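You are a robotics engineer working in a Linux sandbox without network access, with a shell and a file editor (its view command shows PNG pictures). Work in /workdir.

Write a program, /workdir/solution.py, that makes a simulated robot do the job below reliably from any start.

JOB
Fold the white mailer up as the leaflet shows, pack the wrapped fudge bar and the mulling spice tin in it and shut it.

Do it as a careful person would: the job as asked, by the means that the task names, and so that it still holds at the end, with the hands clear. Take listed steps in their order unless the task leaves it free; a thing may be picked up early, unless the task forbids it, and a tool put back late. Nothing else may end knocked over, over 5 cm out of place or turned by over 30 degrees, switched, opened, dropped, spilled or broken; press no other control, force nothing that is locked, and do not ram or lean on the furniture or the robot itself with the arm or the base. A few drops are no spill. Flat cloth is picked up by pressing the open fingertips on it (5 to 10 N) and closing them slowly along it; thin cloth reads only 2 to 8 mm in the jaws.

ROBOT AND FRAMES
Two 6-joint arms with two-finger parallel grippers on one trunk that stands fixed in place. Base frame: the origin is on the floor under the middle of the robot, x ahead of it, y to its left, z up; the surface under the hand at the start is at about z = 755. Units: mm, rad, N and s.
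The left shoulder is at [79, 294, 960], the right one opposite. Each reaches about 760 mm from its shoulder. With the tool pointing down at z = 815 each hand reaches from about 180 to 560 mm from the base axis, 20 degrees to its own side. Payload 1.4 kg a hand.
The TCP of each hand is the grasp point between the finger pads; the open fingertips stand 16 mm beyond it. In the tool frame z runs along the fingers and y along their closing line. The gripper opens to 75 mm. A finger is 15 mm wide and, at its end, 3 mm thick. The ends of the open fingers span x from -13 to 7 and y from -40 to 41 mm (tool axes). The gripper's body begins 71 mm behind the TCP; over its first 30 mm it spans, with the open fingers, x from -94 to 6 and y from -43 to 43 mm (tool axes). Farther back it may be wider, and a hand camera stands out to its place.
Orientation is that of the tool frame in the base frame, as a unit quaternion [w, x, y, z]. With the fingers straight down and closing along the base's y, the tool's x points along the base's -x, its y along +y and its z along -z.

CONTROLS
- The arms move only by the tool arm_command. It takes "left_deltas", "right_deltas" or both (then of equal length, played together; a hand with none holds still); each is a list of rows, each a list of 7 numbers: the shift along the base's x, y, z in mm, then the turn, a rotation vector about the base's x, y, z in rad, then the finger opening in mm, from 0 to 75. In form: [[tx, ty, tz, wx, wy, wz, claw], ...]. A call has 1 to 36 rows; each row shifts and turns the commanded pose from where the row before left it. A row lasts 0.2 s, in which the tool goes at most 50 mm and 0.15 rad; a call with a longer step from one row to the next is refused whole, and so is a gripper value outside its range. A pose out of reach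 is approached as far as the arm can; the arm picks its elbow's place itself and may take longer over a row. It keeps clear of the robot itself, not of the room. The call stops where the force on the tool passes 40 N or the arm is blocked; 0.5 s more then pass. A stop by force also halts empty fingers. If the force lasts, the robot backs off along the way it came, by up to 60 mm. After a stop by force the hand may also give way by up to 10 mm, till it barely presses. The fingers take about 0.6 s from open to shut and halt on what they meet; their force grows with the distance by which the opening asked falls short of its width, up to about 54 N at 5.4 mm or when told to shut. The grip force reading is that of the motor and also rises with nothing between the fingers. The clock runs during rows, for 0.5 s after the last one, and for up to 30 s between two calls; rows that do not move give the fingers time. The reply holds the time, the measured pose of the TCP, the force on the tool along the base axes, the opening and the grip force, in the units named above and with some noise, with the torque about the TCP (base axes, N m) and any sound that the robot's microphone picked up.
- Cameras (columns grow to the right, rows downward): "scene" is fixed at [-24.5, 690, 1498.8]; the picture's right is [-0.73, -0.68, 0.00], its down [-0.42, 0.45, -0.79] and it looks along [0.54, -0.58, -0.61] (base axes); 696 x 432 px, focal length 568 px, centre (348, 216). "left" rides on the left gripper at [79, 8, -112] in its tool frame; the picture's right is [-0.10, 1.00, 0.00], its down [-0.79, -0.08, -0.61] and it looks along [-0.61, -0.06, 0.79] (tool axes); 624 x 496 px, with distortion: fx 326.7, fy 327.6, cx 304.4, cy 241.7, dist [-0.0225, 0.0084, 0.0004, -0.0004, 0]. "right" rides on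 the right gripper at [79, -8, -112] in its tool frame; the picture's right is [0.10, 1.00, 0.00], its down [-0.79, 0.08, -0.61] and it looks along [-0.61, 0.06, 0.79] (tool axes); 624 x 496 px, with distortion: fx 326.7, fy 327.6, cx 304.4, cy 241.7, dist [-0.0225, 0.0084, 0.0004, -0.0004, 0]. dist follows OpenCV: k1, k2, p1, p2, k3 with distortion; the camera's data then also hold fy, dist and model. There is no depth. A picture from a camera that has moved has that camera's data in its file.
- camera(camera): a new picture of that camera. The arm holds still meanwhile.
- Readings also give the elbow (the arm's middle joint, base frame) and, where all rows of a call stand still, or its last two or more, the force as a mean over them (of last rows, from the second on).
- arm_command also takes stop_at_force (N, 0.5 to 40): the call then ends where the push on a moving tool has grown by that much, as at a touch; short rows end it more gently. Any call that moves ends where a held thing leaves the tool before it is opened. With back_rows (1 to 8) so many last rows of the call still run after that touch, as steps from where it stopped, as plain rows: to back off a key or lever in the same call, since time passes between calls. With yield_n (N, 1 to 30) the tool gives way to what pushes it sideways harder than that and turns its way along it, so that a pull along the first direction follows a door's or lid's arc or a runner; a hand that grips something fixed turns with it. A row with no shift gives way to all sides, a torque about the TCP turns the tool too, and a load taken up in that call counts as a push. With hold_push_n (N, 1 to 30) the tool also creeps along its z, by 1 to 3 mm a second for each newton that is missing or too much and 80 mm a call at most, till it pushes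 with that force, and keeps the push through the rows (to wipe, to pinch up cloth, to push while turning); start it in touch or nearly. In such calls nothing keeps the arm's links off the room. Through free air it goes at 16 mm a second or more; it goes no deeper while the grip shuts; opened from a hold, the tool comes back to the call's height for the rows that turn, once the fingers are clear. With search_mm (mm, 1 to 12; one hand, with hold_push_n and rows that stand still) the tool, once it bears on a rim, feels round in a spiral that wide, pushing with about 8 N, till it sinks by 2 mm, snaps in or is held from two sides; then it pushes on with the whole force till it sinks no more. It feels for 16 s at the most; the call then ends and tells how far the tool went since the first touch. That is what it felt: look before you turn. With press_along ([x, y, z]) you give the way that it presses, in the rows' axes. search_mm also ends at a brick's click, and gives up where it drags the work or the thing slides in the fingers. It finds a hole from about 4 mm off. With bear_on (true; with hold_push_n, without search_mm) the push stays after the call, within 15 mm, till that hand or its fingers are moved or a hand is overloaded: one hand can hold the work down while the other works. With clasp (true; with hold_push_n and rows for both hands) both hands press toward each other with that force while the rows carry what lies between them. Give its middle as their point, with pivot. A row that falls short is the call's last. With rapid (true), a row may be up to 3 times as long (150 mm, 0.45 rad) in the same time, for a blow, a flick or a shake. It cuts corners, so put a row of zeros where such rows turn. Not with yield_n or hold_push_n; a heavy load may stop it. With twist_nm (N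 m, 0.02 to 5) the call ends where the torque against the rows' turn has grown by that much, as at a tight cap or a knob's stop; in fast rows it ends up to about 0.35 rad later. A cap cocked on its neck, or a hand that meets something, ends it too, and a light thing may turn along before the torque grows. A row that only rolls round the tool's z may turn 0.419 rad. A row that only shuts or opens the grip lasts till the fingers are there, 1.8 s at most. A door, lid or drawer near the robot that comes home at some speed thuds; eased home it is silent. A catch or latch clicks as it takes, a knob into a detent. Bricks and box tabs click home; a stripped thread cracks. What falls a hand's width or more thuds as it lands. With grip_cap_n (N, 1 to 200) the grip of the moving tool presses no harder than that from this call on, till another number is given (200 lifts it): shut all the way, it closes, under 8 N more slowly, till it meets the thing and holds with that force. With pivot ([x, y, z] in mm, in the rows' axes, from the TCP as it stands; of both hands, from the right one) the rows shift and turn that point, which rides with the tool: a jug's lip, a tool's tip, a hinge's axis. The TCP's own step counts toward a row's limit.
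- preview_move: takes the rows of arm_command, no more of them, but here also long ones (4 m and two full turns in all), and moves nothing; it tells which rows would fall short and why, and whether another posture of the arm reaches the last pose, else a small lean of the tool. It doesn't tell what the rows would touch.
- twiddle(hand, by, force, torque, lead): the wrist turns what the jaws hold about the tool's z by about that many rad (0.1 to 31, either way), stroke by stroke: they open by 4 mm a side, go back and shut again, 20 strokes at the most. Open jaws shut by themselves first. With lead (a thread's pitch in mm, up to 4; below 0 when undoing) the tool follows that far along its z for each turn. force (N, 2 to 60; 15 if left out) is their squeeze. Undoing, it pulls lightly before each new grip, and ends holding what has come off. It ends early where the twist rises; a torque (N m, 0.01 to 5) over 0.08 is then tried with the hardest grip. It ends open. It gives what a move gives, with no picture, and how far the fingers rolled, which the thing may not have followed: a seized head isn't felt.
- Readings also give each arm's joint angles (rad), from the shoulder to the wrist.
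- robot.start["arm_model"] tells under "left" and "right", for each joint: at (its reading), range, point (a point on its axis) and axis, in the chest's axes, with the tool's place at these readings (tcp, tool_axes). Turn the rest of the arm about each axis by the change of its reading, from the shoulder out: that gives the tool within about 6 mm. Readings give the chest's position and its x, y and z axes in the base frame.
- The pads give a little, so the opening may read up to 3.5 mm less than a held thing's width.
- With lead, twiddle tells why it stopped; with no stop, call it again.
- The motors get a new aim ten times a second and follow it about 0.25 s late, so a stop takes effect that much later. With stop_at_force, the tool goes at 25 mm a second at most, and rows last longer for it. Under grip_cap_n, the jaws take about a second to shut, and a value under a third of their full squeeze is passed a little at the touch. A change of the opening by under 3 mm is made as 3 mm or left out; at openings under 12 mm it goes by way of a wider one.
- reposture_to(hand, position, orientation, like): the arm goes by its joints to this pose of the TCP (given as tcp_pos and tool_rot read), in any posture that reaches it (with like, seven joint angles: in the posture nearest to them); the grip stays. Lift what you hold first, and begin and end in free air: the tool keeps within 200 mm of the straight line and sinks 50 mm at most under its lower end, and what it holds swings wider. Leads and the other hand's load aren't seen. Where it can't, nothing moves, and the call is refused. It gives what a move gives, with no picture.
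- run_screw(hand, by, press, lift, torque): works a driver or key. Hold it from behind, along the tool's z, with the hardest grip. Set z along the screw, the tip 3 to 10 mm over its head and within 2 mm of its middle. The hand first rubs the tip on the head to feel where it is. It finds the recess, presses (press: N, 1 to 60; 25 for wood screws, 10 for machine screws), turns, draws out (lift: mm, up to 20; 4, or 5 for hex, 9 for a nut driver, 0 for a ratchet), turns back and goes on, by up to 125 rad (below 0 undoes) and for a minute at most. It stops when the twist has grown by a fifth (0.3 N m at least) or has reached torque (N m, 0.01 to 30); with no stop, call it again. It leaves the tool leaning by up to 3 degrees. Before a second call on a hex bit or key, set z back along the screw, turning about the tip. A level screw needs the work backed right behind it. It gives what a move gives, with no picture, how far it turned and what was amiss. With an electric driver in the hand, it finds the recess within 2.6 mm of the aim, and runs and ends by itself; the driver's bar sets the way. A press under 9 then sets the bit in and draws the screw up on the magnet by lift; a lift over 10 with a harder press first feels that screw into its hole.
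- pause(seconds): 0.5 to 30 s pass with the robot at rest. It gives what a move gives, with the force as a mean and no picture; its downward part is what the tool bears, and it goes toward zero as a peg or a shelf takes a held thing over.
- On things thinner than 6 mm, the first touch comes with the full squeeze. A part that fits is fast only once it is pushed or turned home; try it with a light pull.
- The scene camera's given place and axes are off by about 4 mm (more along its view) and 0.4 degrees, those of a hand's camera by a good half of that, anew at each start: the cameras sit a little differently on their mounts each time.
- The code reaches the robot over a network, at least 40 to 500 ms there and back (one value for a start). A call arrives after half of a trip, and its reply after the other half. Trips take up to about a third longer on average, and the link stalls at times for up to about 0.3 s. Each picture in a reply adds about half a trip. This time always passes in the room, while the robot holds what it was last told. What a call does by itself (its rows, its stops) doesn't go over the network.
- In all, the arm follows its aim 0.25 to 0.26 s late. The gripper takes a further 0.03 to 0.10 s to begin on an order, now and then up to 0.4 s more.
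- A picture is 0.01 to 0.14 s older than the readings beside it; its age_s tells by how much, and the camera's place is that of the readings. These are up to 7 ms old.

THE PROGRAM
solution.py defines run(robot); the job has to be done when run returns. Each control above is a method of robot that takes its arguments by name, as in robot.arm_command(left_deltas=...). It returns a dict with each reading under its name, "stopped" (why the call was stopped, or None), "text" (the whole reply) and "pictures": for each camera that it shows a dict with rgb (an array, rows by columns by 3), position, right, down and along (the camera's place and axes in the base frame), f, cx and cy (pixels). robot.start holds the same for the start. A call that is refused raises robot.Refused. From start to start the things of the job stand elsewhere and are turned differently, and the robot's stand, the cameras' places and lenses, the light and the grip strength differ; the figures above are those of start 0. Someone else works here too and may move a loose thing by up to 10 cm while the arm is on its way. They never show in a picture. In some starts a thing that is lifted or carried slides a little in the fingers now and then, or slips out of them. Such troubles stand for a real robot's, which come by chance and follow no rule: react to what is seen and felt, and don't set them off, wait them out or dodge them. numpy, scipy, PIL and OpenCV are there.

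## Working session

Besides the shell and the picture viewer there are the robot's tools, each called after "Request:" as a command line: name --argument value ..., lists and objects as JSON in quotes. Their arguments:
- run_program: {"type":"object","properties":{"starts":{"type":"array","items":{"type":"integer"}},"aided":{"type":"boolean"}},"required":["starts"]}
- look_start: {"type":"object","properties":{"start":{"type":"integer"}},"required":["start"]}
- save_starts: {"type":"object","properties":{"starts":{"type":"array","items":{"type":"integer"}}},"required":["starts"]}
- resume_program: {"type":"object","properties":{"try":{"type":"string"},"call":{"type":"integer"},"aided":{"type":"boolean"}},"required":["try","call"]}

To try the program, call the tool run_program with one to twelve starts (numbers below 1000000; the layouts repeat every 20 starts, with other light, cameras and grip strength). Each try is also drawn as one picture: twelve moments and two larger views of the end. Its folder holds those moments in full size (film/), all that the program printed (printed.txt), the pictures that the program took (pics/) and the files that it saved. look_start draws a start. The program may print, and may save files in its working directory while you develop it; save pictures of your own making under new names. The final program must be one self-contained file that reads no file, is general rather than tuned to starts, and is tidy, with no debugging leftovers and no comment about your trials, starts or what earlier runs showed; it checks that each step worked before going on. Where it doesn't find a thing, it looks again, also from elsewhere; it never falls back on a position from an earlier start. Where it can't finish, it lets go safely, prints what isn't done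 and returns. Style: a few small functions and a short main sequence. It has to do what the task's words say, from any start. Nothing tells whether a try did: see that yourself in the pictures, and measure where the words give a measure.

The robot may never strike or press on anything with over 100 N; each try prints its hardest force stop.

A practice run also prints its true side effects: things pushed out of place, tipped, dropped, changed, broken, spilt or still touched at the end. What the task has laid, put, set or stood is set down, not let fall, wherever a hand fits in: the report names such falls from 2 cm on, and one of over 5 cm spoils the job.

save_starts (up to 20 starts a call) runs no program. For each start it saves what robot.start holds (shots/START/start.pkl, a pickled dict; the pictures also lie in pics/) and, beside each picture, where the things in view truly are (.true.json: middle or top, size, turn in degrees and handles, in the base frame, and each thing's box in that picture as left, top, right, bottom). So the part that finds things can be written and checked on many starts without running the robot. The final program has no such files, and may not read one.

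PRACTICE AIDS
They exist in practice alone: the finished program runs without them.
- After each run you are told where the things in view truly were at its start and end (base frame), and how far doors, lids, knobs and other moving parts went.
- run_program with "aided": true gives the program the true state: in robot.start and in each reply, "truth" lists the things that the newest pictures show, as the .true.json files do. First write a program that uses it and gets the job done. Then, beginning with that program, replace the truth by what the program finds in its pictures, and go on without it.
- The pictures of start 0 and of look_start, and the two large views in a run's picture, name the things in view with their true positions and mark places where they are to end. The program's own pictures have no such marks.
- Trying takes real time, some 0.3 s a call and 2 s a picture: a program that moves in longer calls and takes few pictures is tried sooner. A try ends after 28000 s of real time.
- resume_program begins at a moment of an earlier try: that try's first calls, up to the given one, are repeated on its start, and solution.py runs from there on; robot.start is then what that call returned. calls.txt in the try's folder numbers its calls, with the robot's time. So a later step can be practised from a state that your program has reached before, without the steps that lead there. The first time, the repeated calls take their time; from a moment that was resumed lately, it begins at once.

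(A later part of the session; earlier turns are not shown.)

View /workdir/tmp/a.png

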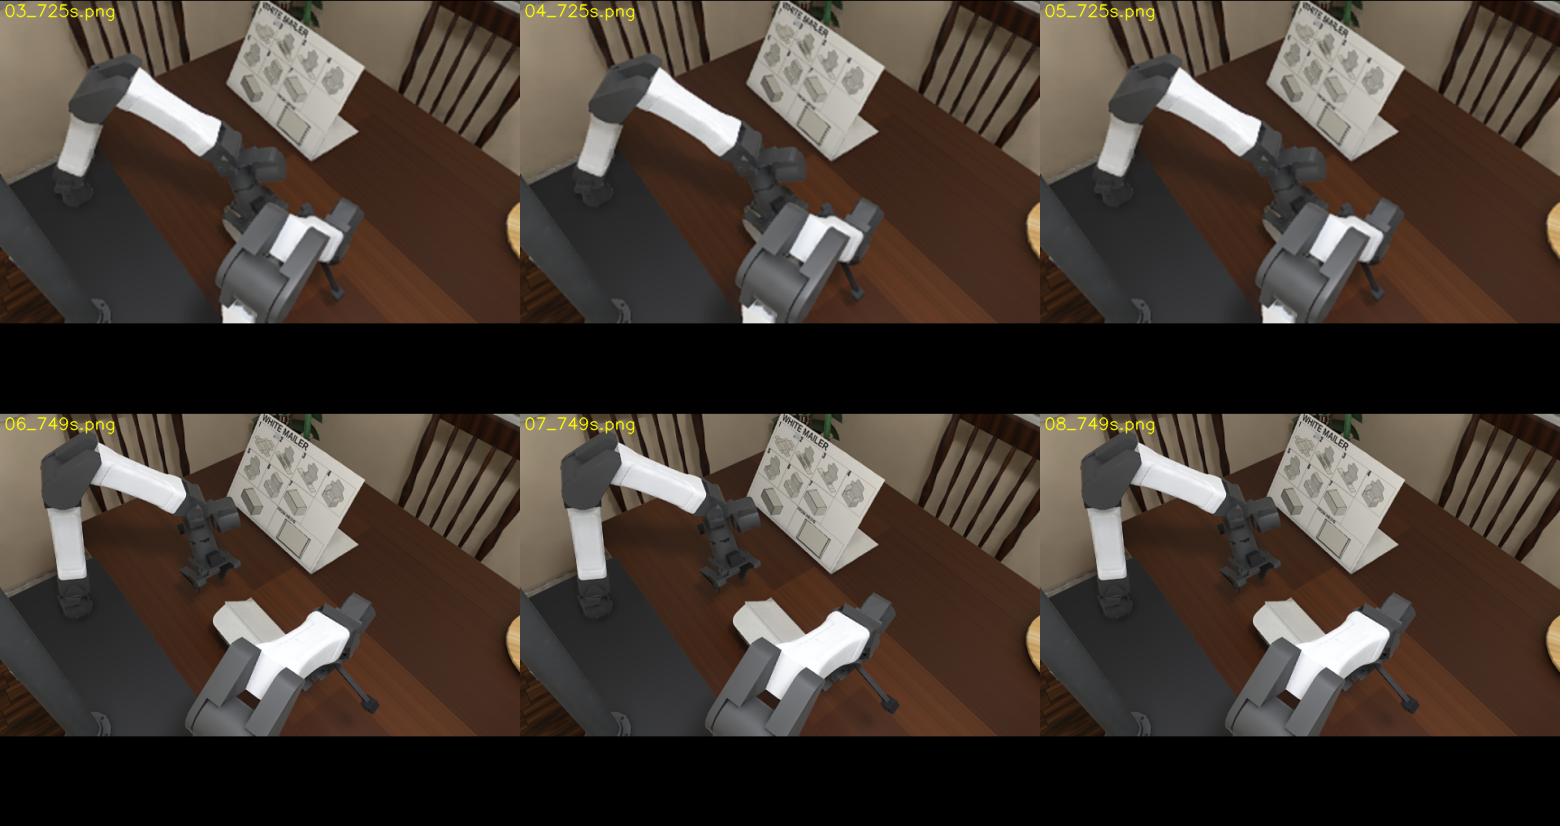

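```bash
cd /workdir && ls && cat core.py
```

```text
__pycache__
chk.py
core.py
dev.py
exp_common.py
last.sh
pics
plan.py
runs
sheet.py
shots
solution.py
start0
tmp
vis.py
import copy
import re

import cv2
import numpy as np
from scipy.ndimage import map_coordinates
from scipy.optimize import least_squares
from scipy.spatial.transform import Rotation

SIDES = {'left': 1, 'right': -1}
TABLE = 755.0
CARD = 3.0


# ---------------------------------------------------------------- geometry

def vec(*a):
    return np.array(a, float)


def unit(v):
    return v / np.linalg.norm(v, axis=-1, keepdims=True)


def turn(v):
    return cv2.Rodrigues(np.asarray(v, float))[0]


def turn_of(R):
    return Rotation.from_matrix(R).as_rotvec()


def rx(deg):
    return turn([np.radians(deg), 0, 0])


def ry(deg):
    return turn([0, np.radians(deg), 0])


def rz(deg):
    return turn([0, 0, np.radians(deg)])


def rigid(R=np.eye(3), p=(0, 0, 0)):
    T = np.eye(4)
    T[:3, :3], T[:3, 3] = R, p
    return T


def apply(T, P):
    return np.asarray(P, float) @ T[:3, :3].T + T[:3, 3]


def inv(T):
    return rigid(T[:3, :3].T, -T[:3, :3].T @ T[:3, 3])


def blend(A, B, f):
    R = turn(f * turn_of(B[:3, :3] @ A[:3, :3].T)) @ A[:3, :3]
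    return rigid(R, A[:3, 3] + f * (B[:3, 3] - A[:3, 3]))


DOWN = np.diag([-1.0, 1.0, -1.0])


# ---------------------------------------------------------------- the robot

JOINTS = [0, 1, 3, 4, 5, 6]
MOUNT = {'left': rigid(turn(np.radians([-28.45, -31.35, 91.77])), (79.5, 7.9, -112.2)),
         'right': rigid(turn(np.radians([-30.58, -27.70, 81.11])), (79.3, -7.6, -111.5))}
JOINT_STIFFNESS = vec(80, 80, 80, 10, 10, 10)
JOINT_LAG = np.radians([[-0.17, -0.5, -0.7, -0.18, -0.35, -0.25], [0.17, 0.75, 0.18, 0.48, 0.3, 0.25]])
TIP = vec(6, 0, 15)
FINGER_EDGE = vec((8.3, 15.2, -35.8), (8.1, 6.3, -13.9), (8.0, 1.4, 15.0), (8.5, 0, 15.3), (-4.9, 0, 12.3),
                  (-26.3, 0, -12))
FINGER_PARTS = [vec((8.5, 0, 15.3), (8, 1.4, 15), (-5, 0, 12.3), (8, 6.3, -14), (8, 0, -14), (-28, 0, -14),
                    (-28, 5, -14)),
                vec((8, 6.3, -14), (8, 0, -14), (-28, 0, -14), (8, 26, -64), (8, 0, -64), (-75, 0, -64),
                    (-75, 26, -64))]
HAND_BODY = vec(*[(x, y, z) for x in (-94, 10) for y in (-48, 48) for z in (-60, -125)])


class Arm:
    """One arm: its kinematics, the errors of its readings and the pose it was last told."""

    def __init__(self, side, start):
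        model = start['arm_model'][side]
        chest = vec(*start['chest position'])
        self.side, self.sign = side, SIDES[side]
        self.home = np.array(model['at'])[JOINTS]
        self.limits = np.array(model['range'])[JOINTS]
        self.points = np.array(model['point'])[JOINTS] + chest
        self.axes = unit(np.array(model['axis'])[JOINTS])
        self.rest = rigid(Rotation.from_matrix(np.array(model['tool_axes']).T).as_matrix(), model['tcp'] + chest)
        self.offsets, self.shift = np.zeros(6), np.zeros(3)
        self.mount = MOUNT[side].copy()
        self.lag = JOINT_LAG.copy()
        self.read(start)
        self.grip = self.width
        self.restart()
        self.unsure = False

    def read(self, reply):
        w, *xyz = reply[self.side + '_tool_rot']
        self.reading = rigid(Rotation.from_quat([*xyz, w]).as_matrix(), reply[self.side + '_tcp_pos'])
        self.q = self.solve(self.reading, np.array(reply[self.side + '_joint angles'])[JOINTS])
        self.width = reply[self.side + '_width']
        self.force = np.array(reply[self.side + '_wrist_force'])

    def restart(self):
        """After a stop, the robot takes the measured pose as its command."""
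        self.told, self.aim, self.push = self.reading, self.pose(), np.zeros((2, 3))
        self.wanted, self.loaded, self.rising = self.q, self.q, np.zeros(6, int)
        self.unsure = True

    def chain(self, q):
        T, points, axes = np.eye(4), [], []
        for point, axis, angle in zip(self.points, self.axes, q - self.home):
            points.append(apply(T, point))
            axes.append(T[:3, :3] @ axis)
            R = turn(axis * angle)
            T = T @ rigid(R, point - R @ point)
        return T @ self.rest, np.array(points), np.array(axes)

    def solve(self, goal, q):
        weight = vec(1, 1, 1, 200, 200, 200)
        for _ in range(40):
            T, points, axes = self.chain(q)
            miss = weight * np.r_[goal[:3, 3] - T[:3, 3], turn_of(goal[:3, :3] @ T[:3, :3].T)]
            if np.abs(miss).max() < 0.03:
                return q
            J = weight[:, None] * np.vstack([np.cross(axes, T[:3, 3] - points).T, axes.T])
            step = np.linalg.solve(J.T @ J + 30 * np.eye(6), J.T @ miss)
            q = np.clip(q + step * min(1, 0.3 / np.abs(step).max()), *(self.limits + [-0.3, 0.3]).T)
        raise Stuck(f'the {self.side} hand cannot reach {goal[:3, 3].round()}')

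    def true(self, q):
        """Where the tool really is at these joint readings."""
        return rigid(p=self.shift) @ self.chain(q + self.offsets)[0]

    def pose(self):
        return self.true(self.q) @ rigid(p=TIP)

    def joints_for(self, pose, q):
        return self.solve(rigid(p=-self.shift) @ pose @ rigid(p=-TIP), q + self.offsets) - self.offsets

    def row(self, pose, push, grip):
        """The next row: it leads the soft joints by their friction and by what the push bends them."""
        self.aim, self.push, self.grip = pose, push, grip
        self.wanted = self.joints_for(pose, self.wanted)
        T, points, axes = self.chain(self.wanted)
        torques = np.cross(axes, apply(T, TIP) - points) @ push[0] + axes @ push[1]
        loaded = self.wanted + torques / 1000 / JOINT_STIFFNESS
        self.rising = np.where(np.abs(loaded - self.loaded) > 4e-4, loaded > self.loaded, self.rising)
        self.loaded = loaded
        q = np.clip(loaded + self.lag[self.rising, range(6)], *(self.limits + [0.02, -0.02]).T)
        T, before = self.chain(q)[0], self.told
        shift, spin = T[:3, 3] - before[:3, 3], turn_of(T[:3, :3] @ before[:3, :3].T)
        shift, spin = shift / max(1, np.linalg.norm(shift) / 49), spin / max(1, np.linalg.norm(spin) / 0.148)
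        self.told = rigid(turn(spin) @ before[:3, :3], before[:3, 3] + shift)
        return [*shift.tolist(), *spin.tolist(), float(grip)]

    def felt(self):
        """The force that the fingertips exert, from how far the joints trail."""
        T, points, axes = self.chain(self.q)
        bend = np.cross(axes, apply(T, TIP) - points) / 1000 / JOINT_STIFFNESS[:, None]
        return np.linalg.lstsq(bend, self.loaded - self.q, rcond=None)[0]

    def learn_lag(self):
        if self.unsure:
            wanted, self.unsure = self.chain(self.wanted)[0], False
            self.told = rigid(self.reading[:3, :3] @ wanted[:3, :3].T @ self.told[:3, :3],
                              self.told[:3, 3] + (self.reading - wanted)[:3, 3])
            return
        miss = np.clip(self.wanted - self.q, -0.01, 0.01)
        self.lag[self.rising, range(6)] += 0.8 * miss
        self.rising = np.where(np.abs(miss) > 1e-3, miss > 0, self.rising)


class Stuck(Exception):
    pass


# ---------------------------------------------------------------- pictures

class View:
    """One picture with its lens and the pose of its camera."""

    def __init__(self, picture):
        self.rgb = picture['rgb']
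        axes = np.column_stack([picture['right'], picture['down'], picture['along']])
        self.given = rigid(Rotation.from_matrix(axes).as_matrix(), picture['position'])
        self.pose = self.given
        self.focal = vec(picture['f'], picture.get('fy', picture['f']))
        self.centre = vec(picture['cx'], picture['cy'])
        self.dist = np.array(picture.get('dist', np.zeros(5)), float)
        self.white = cv2.GaussianBlur(self.rgb.min(-1).astype('f4'), (0, 0), 0.7)
        self.hidden = np.zeros(self.white.shape, 'u1')

    def project(self, P, pose=None):
        Q = apply(inv(self.pose if pose is None else pose), P)
        xy = Q[..., :2] / np.maximum(Q[..., 2:], 5)
        r = np.minimum((xy ** 2).sum(-1, keepdims=True), 2)
        return self.centre + self.focal * xy * (1 + r * (self.dist[0] + r * self.dist[1]))

    def hide(self, P, margin=5):
        if apply(inv(self.pose), P)[:, 2].max() > 5:
            hull = cv2.convexHull(np.clip(self.project(P), -5000, 5000).astype('i4'))
            cv2.fillConvexPoly(self.hidden, hull, 1)
            cv2.polylines(self.hidden, [hull], True, 1, 2 * margin)

    def find_edges(self, P, outward, along, reach, pose=None, image=None):
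        """For points on model edges: the nearest bright-to-dark step, its normal and its strength."""
        uv = self.project(P, pose)
        t = unit(self.project(P + 0.1 * along, pose) - uv + 1e-9)
        n = np.stack([t[:, 1], -t[:, 0]], 1)
        n *= np.sign(np.sum(n * (self.project(P + 0.1 * outward, pose) - uv), 1))[:, None]
        s = np.arange(-reach - 1, reach + 1.1, 0.5)
        at = (uv[:, None] + n[:, None] * s[:, None]).T[::-1].transpose(0, 2, 1)
        line = map_coordinates(self.white if image is None else image, at, order=1, mode='nearest')
        free = map_coordinates(self.hidden, at, order=0, cval=1) == 0
        drop, s = (line[:, :-2] - line[:, 2:]) * free[:, 1:-1], s[1:-1]
        k = np.clip(np.argmax(drop * (1 - 0.5 * np.abs(s) / (reach + 1)), 1), 1, len(s) - 2)
        a, b, c = (drop[np.arange(len(P)), k + d] for d in (-1, 0, 1))
        found = s[k] + 0.5 * np.clip(0.5 * (a - c) / np.minimum(a - 2 * b + c, -1e-6), -1, 1)
        return uv + n * found[:, None], n, b * free[:, len(s) // 2 + 1]


def along_lines(points, spacing):
    """Points at even spacing on a polyline, with its direction there."""
    P, T = [], []
    for a, b in zip(points[:-1], points[1:]):
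        n = max(1, int(np.linalg.norm(b - a) / spacing))
        P += [a + f * (b - a) for f in (np.arange(n) + 0.5) / n]
        T += [unit(b - a)] * n
    return np.array(P), np.array(T)


def hand_parts(tool, width):
    fingers = [part * (1, s, 1) + (0, s * width / 2, 0) for s in (1, -1) for part in FINGER_PARTS]
    return [apply(tool, part) for part in fingers + [HAND_BODY]]


def fit_mount(view, arm):
    """The shift of a hand's camera on its mount, from the outline of the open fingers."""
    lines = [along_lines(FINGER_EDGE * (1, s, 1) + (0, s * arm.width / 2, 0), 1.5) for s in (1, -1)]
    P = np.vstack([p for p, _ in lines])
    T = np.vstack([lines[0][1], -lines[1][1]])
    base = MOUNT[arm.side]
    outward = np.cross(T, P - base[:3, 3])
    dark = -cv2.GaussianBlur(view.rgb.max(-1).astype('f4'), (0, 0), 0.6)
    x = np.zeros(3)
    for reach in (14, 8, 4, 2.5):
        uv, n, strength = view.find_edges(P, -unit(outward), T, reach, rigid(p=x) @ base, dark)
        good = strength > 6

        def misses(x):
            return np.r_[np.sum((view.project(P, rigid(p=x) @ base) - uv) * n, 1)[good], x * 0.05]
        x = least_squares(misses, x, loss='cauchy', f_scale=reach / 5).x
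    return x, good.mean(), np.median(np.abs(misses(x)))


# ---------------------------------------------------------------- the mailer

def mirrored(half):
    return half + [(x, -y) for x, y in half[::-1]]


def mailer_panels():
    """name: (parent, point on the crease, axis of the fold, outline of the free edges), flat on the table."""
    ear = [(57.3, 87), (57.3, 133), (60.5, 137), (98, 137), (113, 112), (114, 87)]
    wing = [(118, 79), (121, 92), (127, 101), (137, 111), (150, 122), (162, 131), (196, 131), (215, 79)]
    front = [(-54, 86.5), (-116, 86.5), (-116, 10.5), (-108.5, 7.5), (-105.5, 0.1)]
    flap = [(220, 74), (257, 74), (265, 72.5), (271, 68), (275.5, 62), (277, 54)]
    panels = {'base': (None, (0, 0), (1, 0, 0), mirrored([(-54, 88), (54, 88)])),
              'front': ('base', (-54, 0), (0, 1, 0), mirrored(front)),
              'back': ('base', (54, 0), (0, -1, 0), mirrored([(54, 86.5), (115, 86.5)])),
              'lid': ('back', (115, 0), (0, -1, 0), mirrored([(115, 78), (220, 78)])),
              'flap': ('lid', (220, 0), (0, -1, 0), mirrored(flap))}
    for side, s in SIDES.items():
        for name, parent, crease, outline in (
                ('front ear', 'front', 85.3, [(-x, y) for x, y in ear]),
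                ('back ear', 'back', 85.3, ear),
                ('wing', 'lid', 77.3, wing),
                ('outer', 'base', 88.3, [(56, 88), (56, 150), (-56, 150), (-56, 88)]),
                ('top', side + ' outer', 149.4, [(52, 150), (52, 156), (-52, 156), (-52, 150)]),
                ('inner', side + ' top', 155.6, [(52, 156), (49.5, 218), (-49.5, 218), (-52, 156)])):
            panels[f'{side} {name}'] = (parent, (0, s * crease), (s, 0, 0), [(x, s * y) for x, y in outline])
    return panels


PANELS = mailer_panels()
SLOTS = [[(x, y), (x, y + 4.5), (x + 22.3, y + 4.5), (x + 22.3, y)] for x in (17.8, -40.1) for y in (80.5, -85)]


def cut_edges():
    """Points on the cut edges of the flat blank: their panel, place, direction and outward normal."""
    owner, P, T, N = [], [], [], []
    outlines = [(name, panel[3], 1) for name, panel in PANELS.items() if name not in ('base', 'back', 'lid')]
    for name, outline, sense in outlines + [('base', slot + slot[:1], -1) for slot in SLOTS]:
        points = np.c_[outline, np.zeros(len(outline))]
        p, t = along_lines(points, 3)
        n = np.cross(t, (0, 0, 1)) * sense * np.sign(cv2.contourArea(np.float32(outline), True))
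        free = np.ones(len(p), bool)
        for other, panel in PANELS.items():
            if other != name and (panel[0] == name or other == PANELS[name][0]) and sense > 0:
                free &= ~inside(panel[3], p + 2 * n)
        owner += [name] * free.sum()
        P, T, N = P + list(p[free]), T + list(t[free]), N + list(n[free])
    return np.array(owner), np.array(P), np.array(T), np.array(N)


def inside(outline, P):
    a = np.array(outline, float)
    b = np.roll(a, -1, 0)
    x, y = P[..., :1], P[..., 1:2]
    crossing = ((a[:, 1] > y) != (b[:, 1] > y)) & (
        x < a[:, 0] + (y - a[:, 1]) * (b[:, 0] - a[:, 0]) / (b[:, 1] - a[:, 1] + 1e-12))
    return crossing.sum(-1) % 2 == 1


EDGE_OWNER, EDGE_POINTS, EDGE_ALONG, EDGE_OUT = cut_edges()
EDGE_PANEL = np.array([list(PANELS).index(name) for name in EDGE_OWNER])


def panel_poses(angles):
    """Each panel's map from the flat blank to the mailer's frame; angles in degrees."""
    poses = {None: np.eye(4)}
    for name, (parent, crease, axis, _) in PANELS.items():
        R, pivot = turn(np.radians(angles.get(name, 0)) * vec(*axis)), vec(*crease, CARD / 2)
        poses[name] = poses[parent] @ rigid(R, pivot - R @ pivot)
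    del poses[None]
    return poses


def seen_edges(eye, angles):
    """Indices and flat places of the edge points that an eye sees, on the faces turned to it."""
    poses = panel_poses(angles)
    stack = np.array(list(poses.values()))[EDGE_PANEL]
    height = np.array([apply(inv(T), eye)[2] for T in poses.values()])[EDGE_PANEL]
    flat = EDGE_POINTS + np.outer(height > CARD / 2, (0, 0, CARD))
    P = np.einsum('nij,nj->ni', stack[:, :3, :3], flat) + stack[:, :3, 3]
    seen = np.abs(height) > 0.08 * np.linalg.norm(P - eye, axis=1)
    for name, T in poses.items():
        a, b = apply(inv(T), eye) - (0, 0, CARD / 2), apply(inv(T), P) - (0, 0, CARD / 2)
        f = a[2] / (a[2] - b[:, 2] + 1e-9)
        seen &= ~((f > 0) & (f < 0.99) & (EDGE_OWNER != name) & inside(PANELS[name][3], a + f[:, None] * (b - a)))
    return np.flatnonzero(seen), flat[seen]


def edge_points(index, flat, angles, directions=False):
    stack = np.array(list(panel_poses(angles).values()))[EDGE_PANEL[index]]
    P, N, T = (np.einsum('nij,nj->ni', stack[:, :3, :3], v) for v in (flat, EDGE_OUT[index], EDGE_ALONG[index]))
    return (P + stack[:, :3, 3], N, T) if directions else P + stack[:, :3, 3]


def fit_mailer(view, camera, angles, sigma, free={}, reaches=(16, 10, 6, 3, 2)):
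    """Fit the camera's pose in the mailer's frame, and the free creases, to the edges in a picture.

    sigma holds how far the camera may shift (mm) and turn (degrees) along and about the mailer's axes."""
    names = list(free)
    spread = np.r_[sigma, [free[name] for name in names]]
    pivot = apply(camera, (0, 0, 140))

    def state(x):
        R = turn(np.radians(x[3:6]))
        return rigid(R, pivot + x[:3] - R @ pivot) @ camera, {**angles, **{
            name: angles.get(name, 0) + d for name, d in zip(names, x[6:])}}

    x = np.zeros(len(spread))
    for reach in reaches:
        pose, now = state(x)
        index, flat = seen_edges(pose[:3, 3], now)
        P, N, T = edge_points(index, flat, now, True)
        uv, n, strength = view.find_edges(P, N, T, reach, pose)
        good = (strength > 10) & (apply(inv(pose), P)[:, 2] > 25)

        def misses(x):
            pose, now = state(x)
            return np.sum((view.project(edge_points(index[good], flat[good], now), pose) - uv[good]) * n[good], 1)
        for _ in range(3):
            r = misses(x)
            J = np.column_stack([(misses(x + d) - r) / 0.01 for d in 0.01 * np.eye(len(x))])
            weight = 0.3 / (1 + (r / max(0.6, reach / 5)) ** 2)
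            H = J.T @ (weight[:, None] * J) + np.diag(spread ** -2.0)
            x = x - np.linalg.solve(H, J.T @ (weight * r) + x / spread ** 2)
    close = np.abs(misses(x)) < 1.2
    return *state(x), close.sum(), np.sqrt(np.diag(np.linalg.inv(H)))


# ---------------------------------------------------------------- moving and looking

class Bench:
    """Both arms and the mailer. Poses given to it are those of the fingertips, in the mailer's frame."""

    def __init__(self, robot):
        self.robot = robot
        self.arms = {side: Arm(side, robot.start) for side in SIDES}
        self.mailer = rigid()
        self.angles = {}

    def tip(self, side):
        return inv(self.mailer) @ self.arms[side].pose()

    def aim(self, side):
        return inv(self.mailer) @ self.arms[side].aim

    def move(self, left=(), right=(), step=30, grip={}, **options):
        """Take the hands through their waypoints together; a waypoint is a pose, or a pose with the force to
        exert there and that force's lever."""
        paths = {side: path for side, path in (('left', left), ('right', right)) if len(path) or side in grip}
        aims = {side: [(self.arms[side].aim, self.arms[side].push, self.arms[side].grip)] for side in paths}
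        for k in range(max(1, *map(len, paths.values()))):
            legs = {}
            for side, path in paths.items():
                goal, push, width = last = aims[side][-1]
                if k < len(path):
                    point = path[k] if isinstance(path[k], tuple) else (path[k],)
                    goal, force, lever = *point, *np.zeros((3 - len(point), 3))
                    goal, push = self.mailer @ goal, np.array([force, np.cross(lever, force)]) @ self.mailer[:3, :3].T
                legs[side] = last[0], goal, last[1], push
            n = max(row_count(*leg, step) for leg in legs.values())
            for side, (A, B, a, b) in legs.items():
                width = np.take(grip.get(side, self.arms[side].grip), k, mode='clip')
                aims[side] += [(blend(A, B, f), a + f * (b - a), width) for f in np.arange(1, n + 1) / n]
        return self.send({side: part[1:] for side, part in aims.items()}, **options)

    def send(self, aims, **options):
        """Play the aims row by row. Card that gives way between the fingers ends a call early: go on from there."""
        arms = {side: copy.copy(self.arms[side]) for side in aims}
        rows = {side + '_deltas': [arms[side].row(*aim) for aim in part[:36]] for side, part in aims.items()}
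        reply = self.robot.arm_command(**rows, **options)
        for side, arm in self.arms.items():
            vars(arm).update(vars(arms.get(side, arm)))
            arm.read(reply)
        stop, done = reply['stopped'] or ('out of reach' if 'out of reach' in reply['text'] else None), 36
        if stop:
            for side in aims:
                self.arms[side].restart()
            if 'left the tool' not in stop:
                return stop
            done = min(int(re.search(r'row (\d+)', stop)[1]), max(map(len, aims.values())) - 1)
        rest = {side: part[done:] for side, part in aims.items()}
        return self.send(rest, **options) if all(rest.values()) else None

    def settle(self, *sides, within=1.0):
        """In free air, make up for what is left of the joints' friction."""
        for _ in range(3):
            off = [side for side in sides if np.linalg.norm((self.aim(side) - self.tip(side))[:3, 3]) > within]
            if not off:
                break
            for side in off:
                self.arms[side].learn_lag()
            self.move(**{side: [self.aim(side)] for side in off})

    def look(self, side):
        view = View(self.robot.camera(camera=side)['pictures'][side])
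        if side in SIDES:
            arm = self.arms[side]
            view.q = arm.solve(view.given @ inv(MOUNT[side]), arm.q)
            view.pose = arm.true(view.q) @ arm.mount
            for part in hand_parts(arm.true(view.q), arm.width):
                view.hide(part)
        for other, arm in self.arms.items():
            if other != side:
                for part in hand_parts(arm.true(arm.q), arm.width):
                    view.hide(part, 8)
        return view


def row_count(A, B, a, b, step):
    spin = np.linalg.norm(turn_of(B[:3, :3] @ A[:3, :3].T))
    return int(np.ceil(max(np.linalg.norm(B[:3, 3] - A[:3, 3]) / step, spin / 0.11, np.linalg.norm(b[0] - a[0]) / 3, 0.5)))


def hand(p, yaw=0, pitch=0, roll=0):
    """A fingertip pose. Unturned, the fingers point down and the camera looks ahead; pitch lifts the fingers
    that way, roll swings them to the left of it, and yaw turns all that about the vertical."""
    return rigid(rz(yaw) @ rx(roll) @ ry(-pitch) @ DOWN, p)


def calibrate(bench, sightings):
    """Fit the joints' offsets and the mailer's place to camera poses seen against the flat blank."""
    arms, start = bench.arms, bench.mailer

    def misses(x):
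        bench.mailer = rigid(p=(*x[12:14], 0)) @ start @ rigid(rz(x[14]))
        arms['left'].offsets, arms['right'].offsets = np.radians(x[:12]).reshape(2, 6)
        out = [x[:12] / 3, x[12:15] / 30]
        for side, view, camera in sightings:
            arm = arms[side]
            model = arm.true(view.q) @ rigid(p=TIP)
            seen = bench.mailer @ camera @ inv(arm.mount) @ rigid(p=TIP)
            out += [seen[:3, 3] - model[:3, 3], np.degrees(turn_of(seen[:3, :3] @ model[:3, :3].T)) / 0.35]
        return np.concatenate(out)
    result = least_squares(misses, np.zeros(15), loss='soft_l1', f_scale=1.5, diff_step=None)
    return misses(result.x)[15:].reshape(-1, 6)
```

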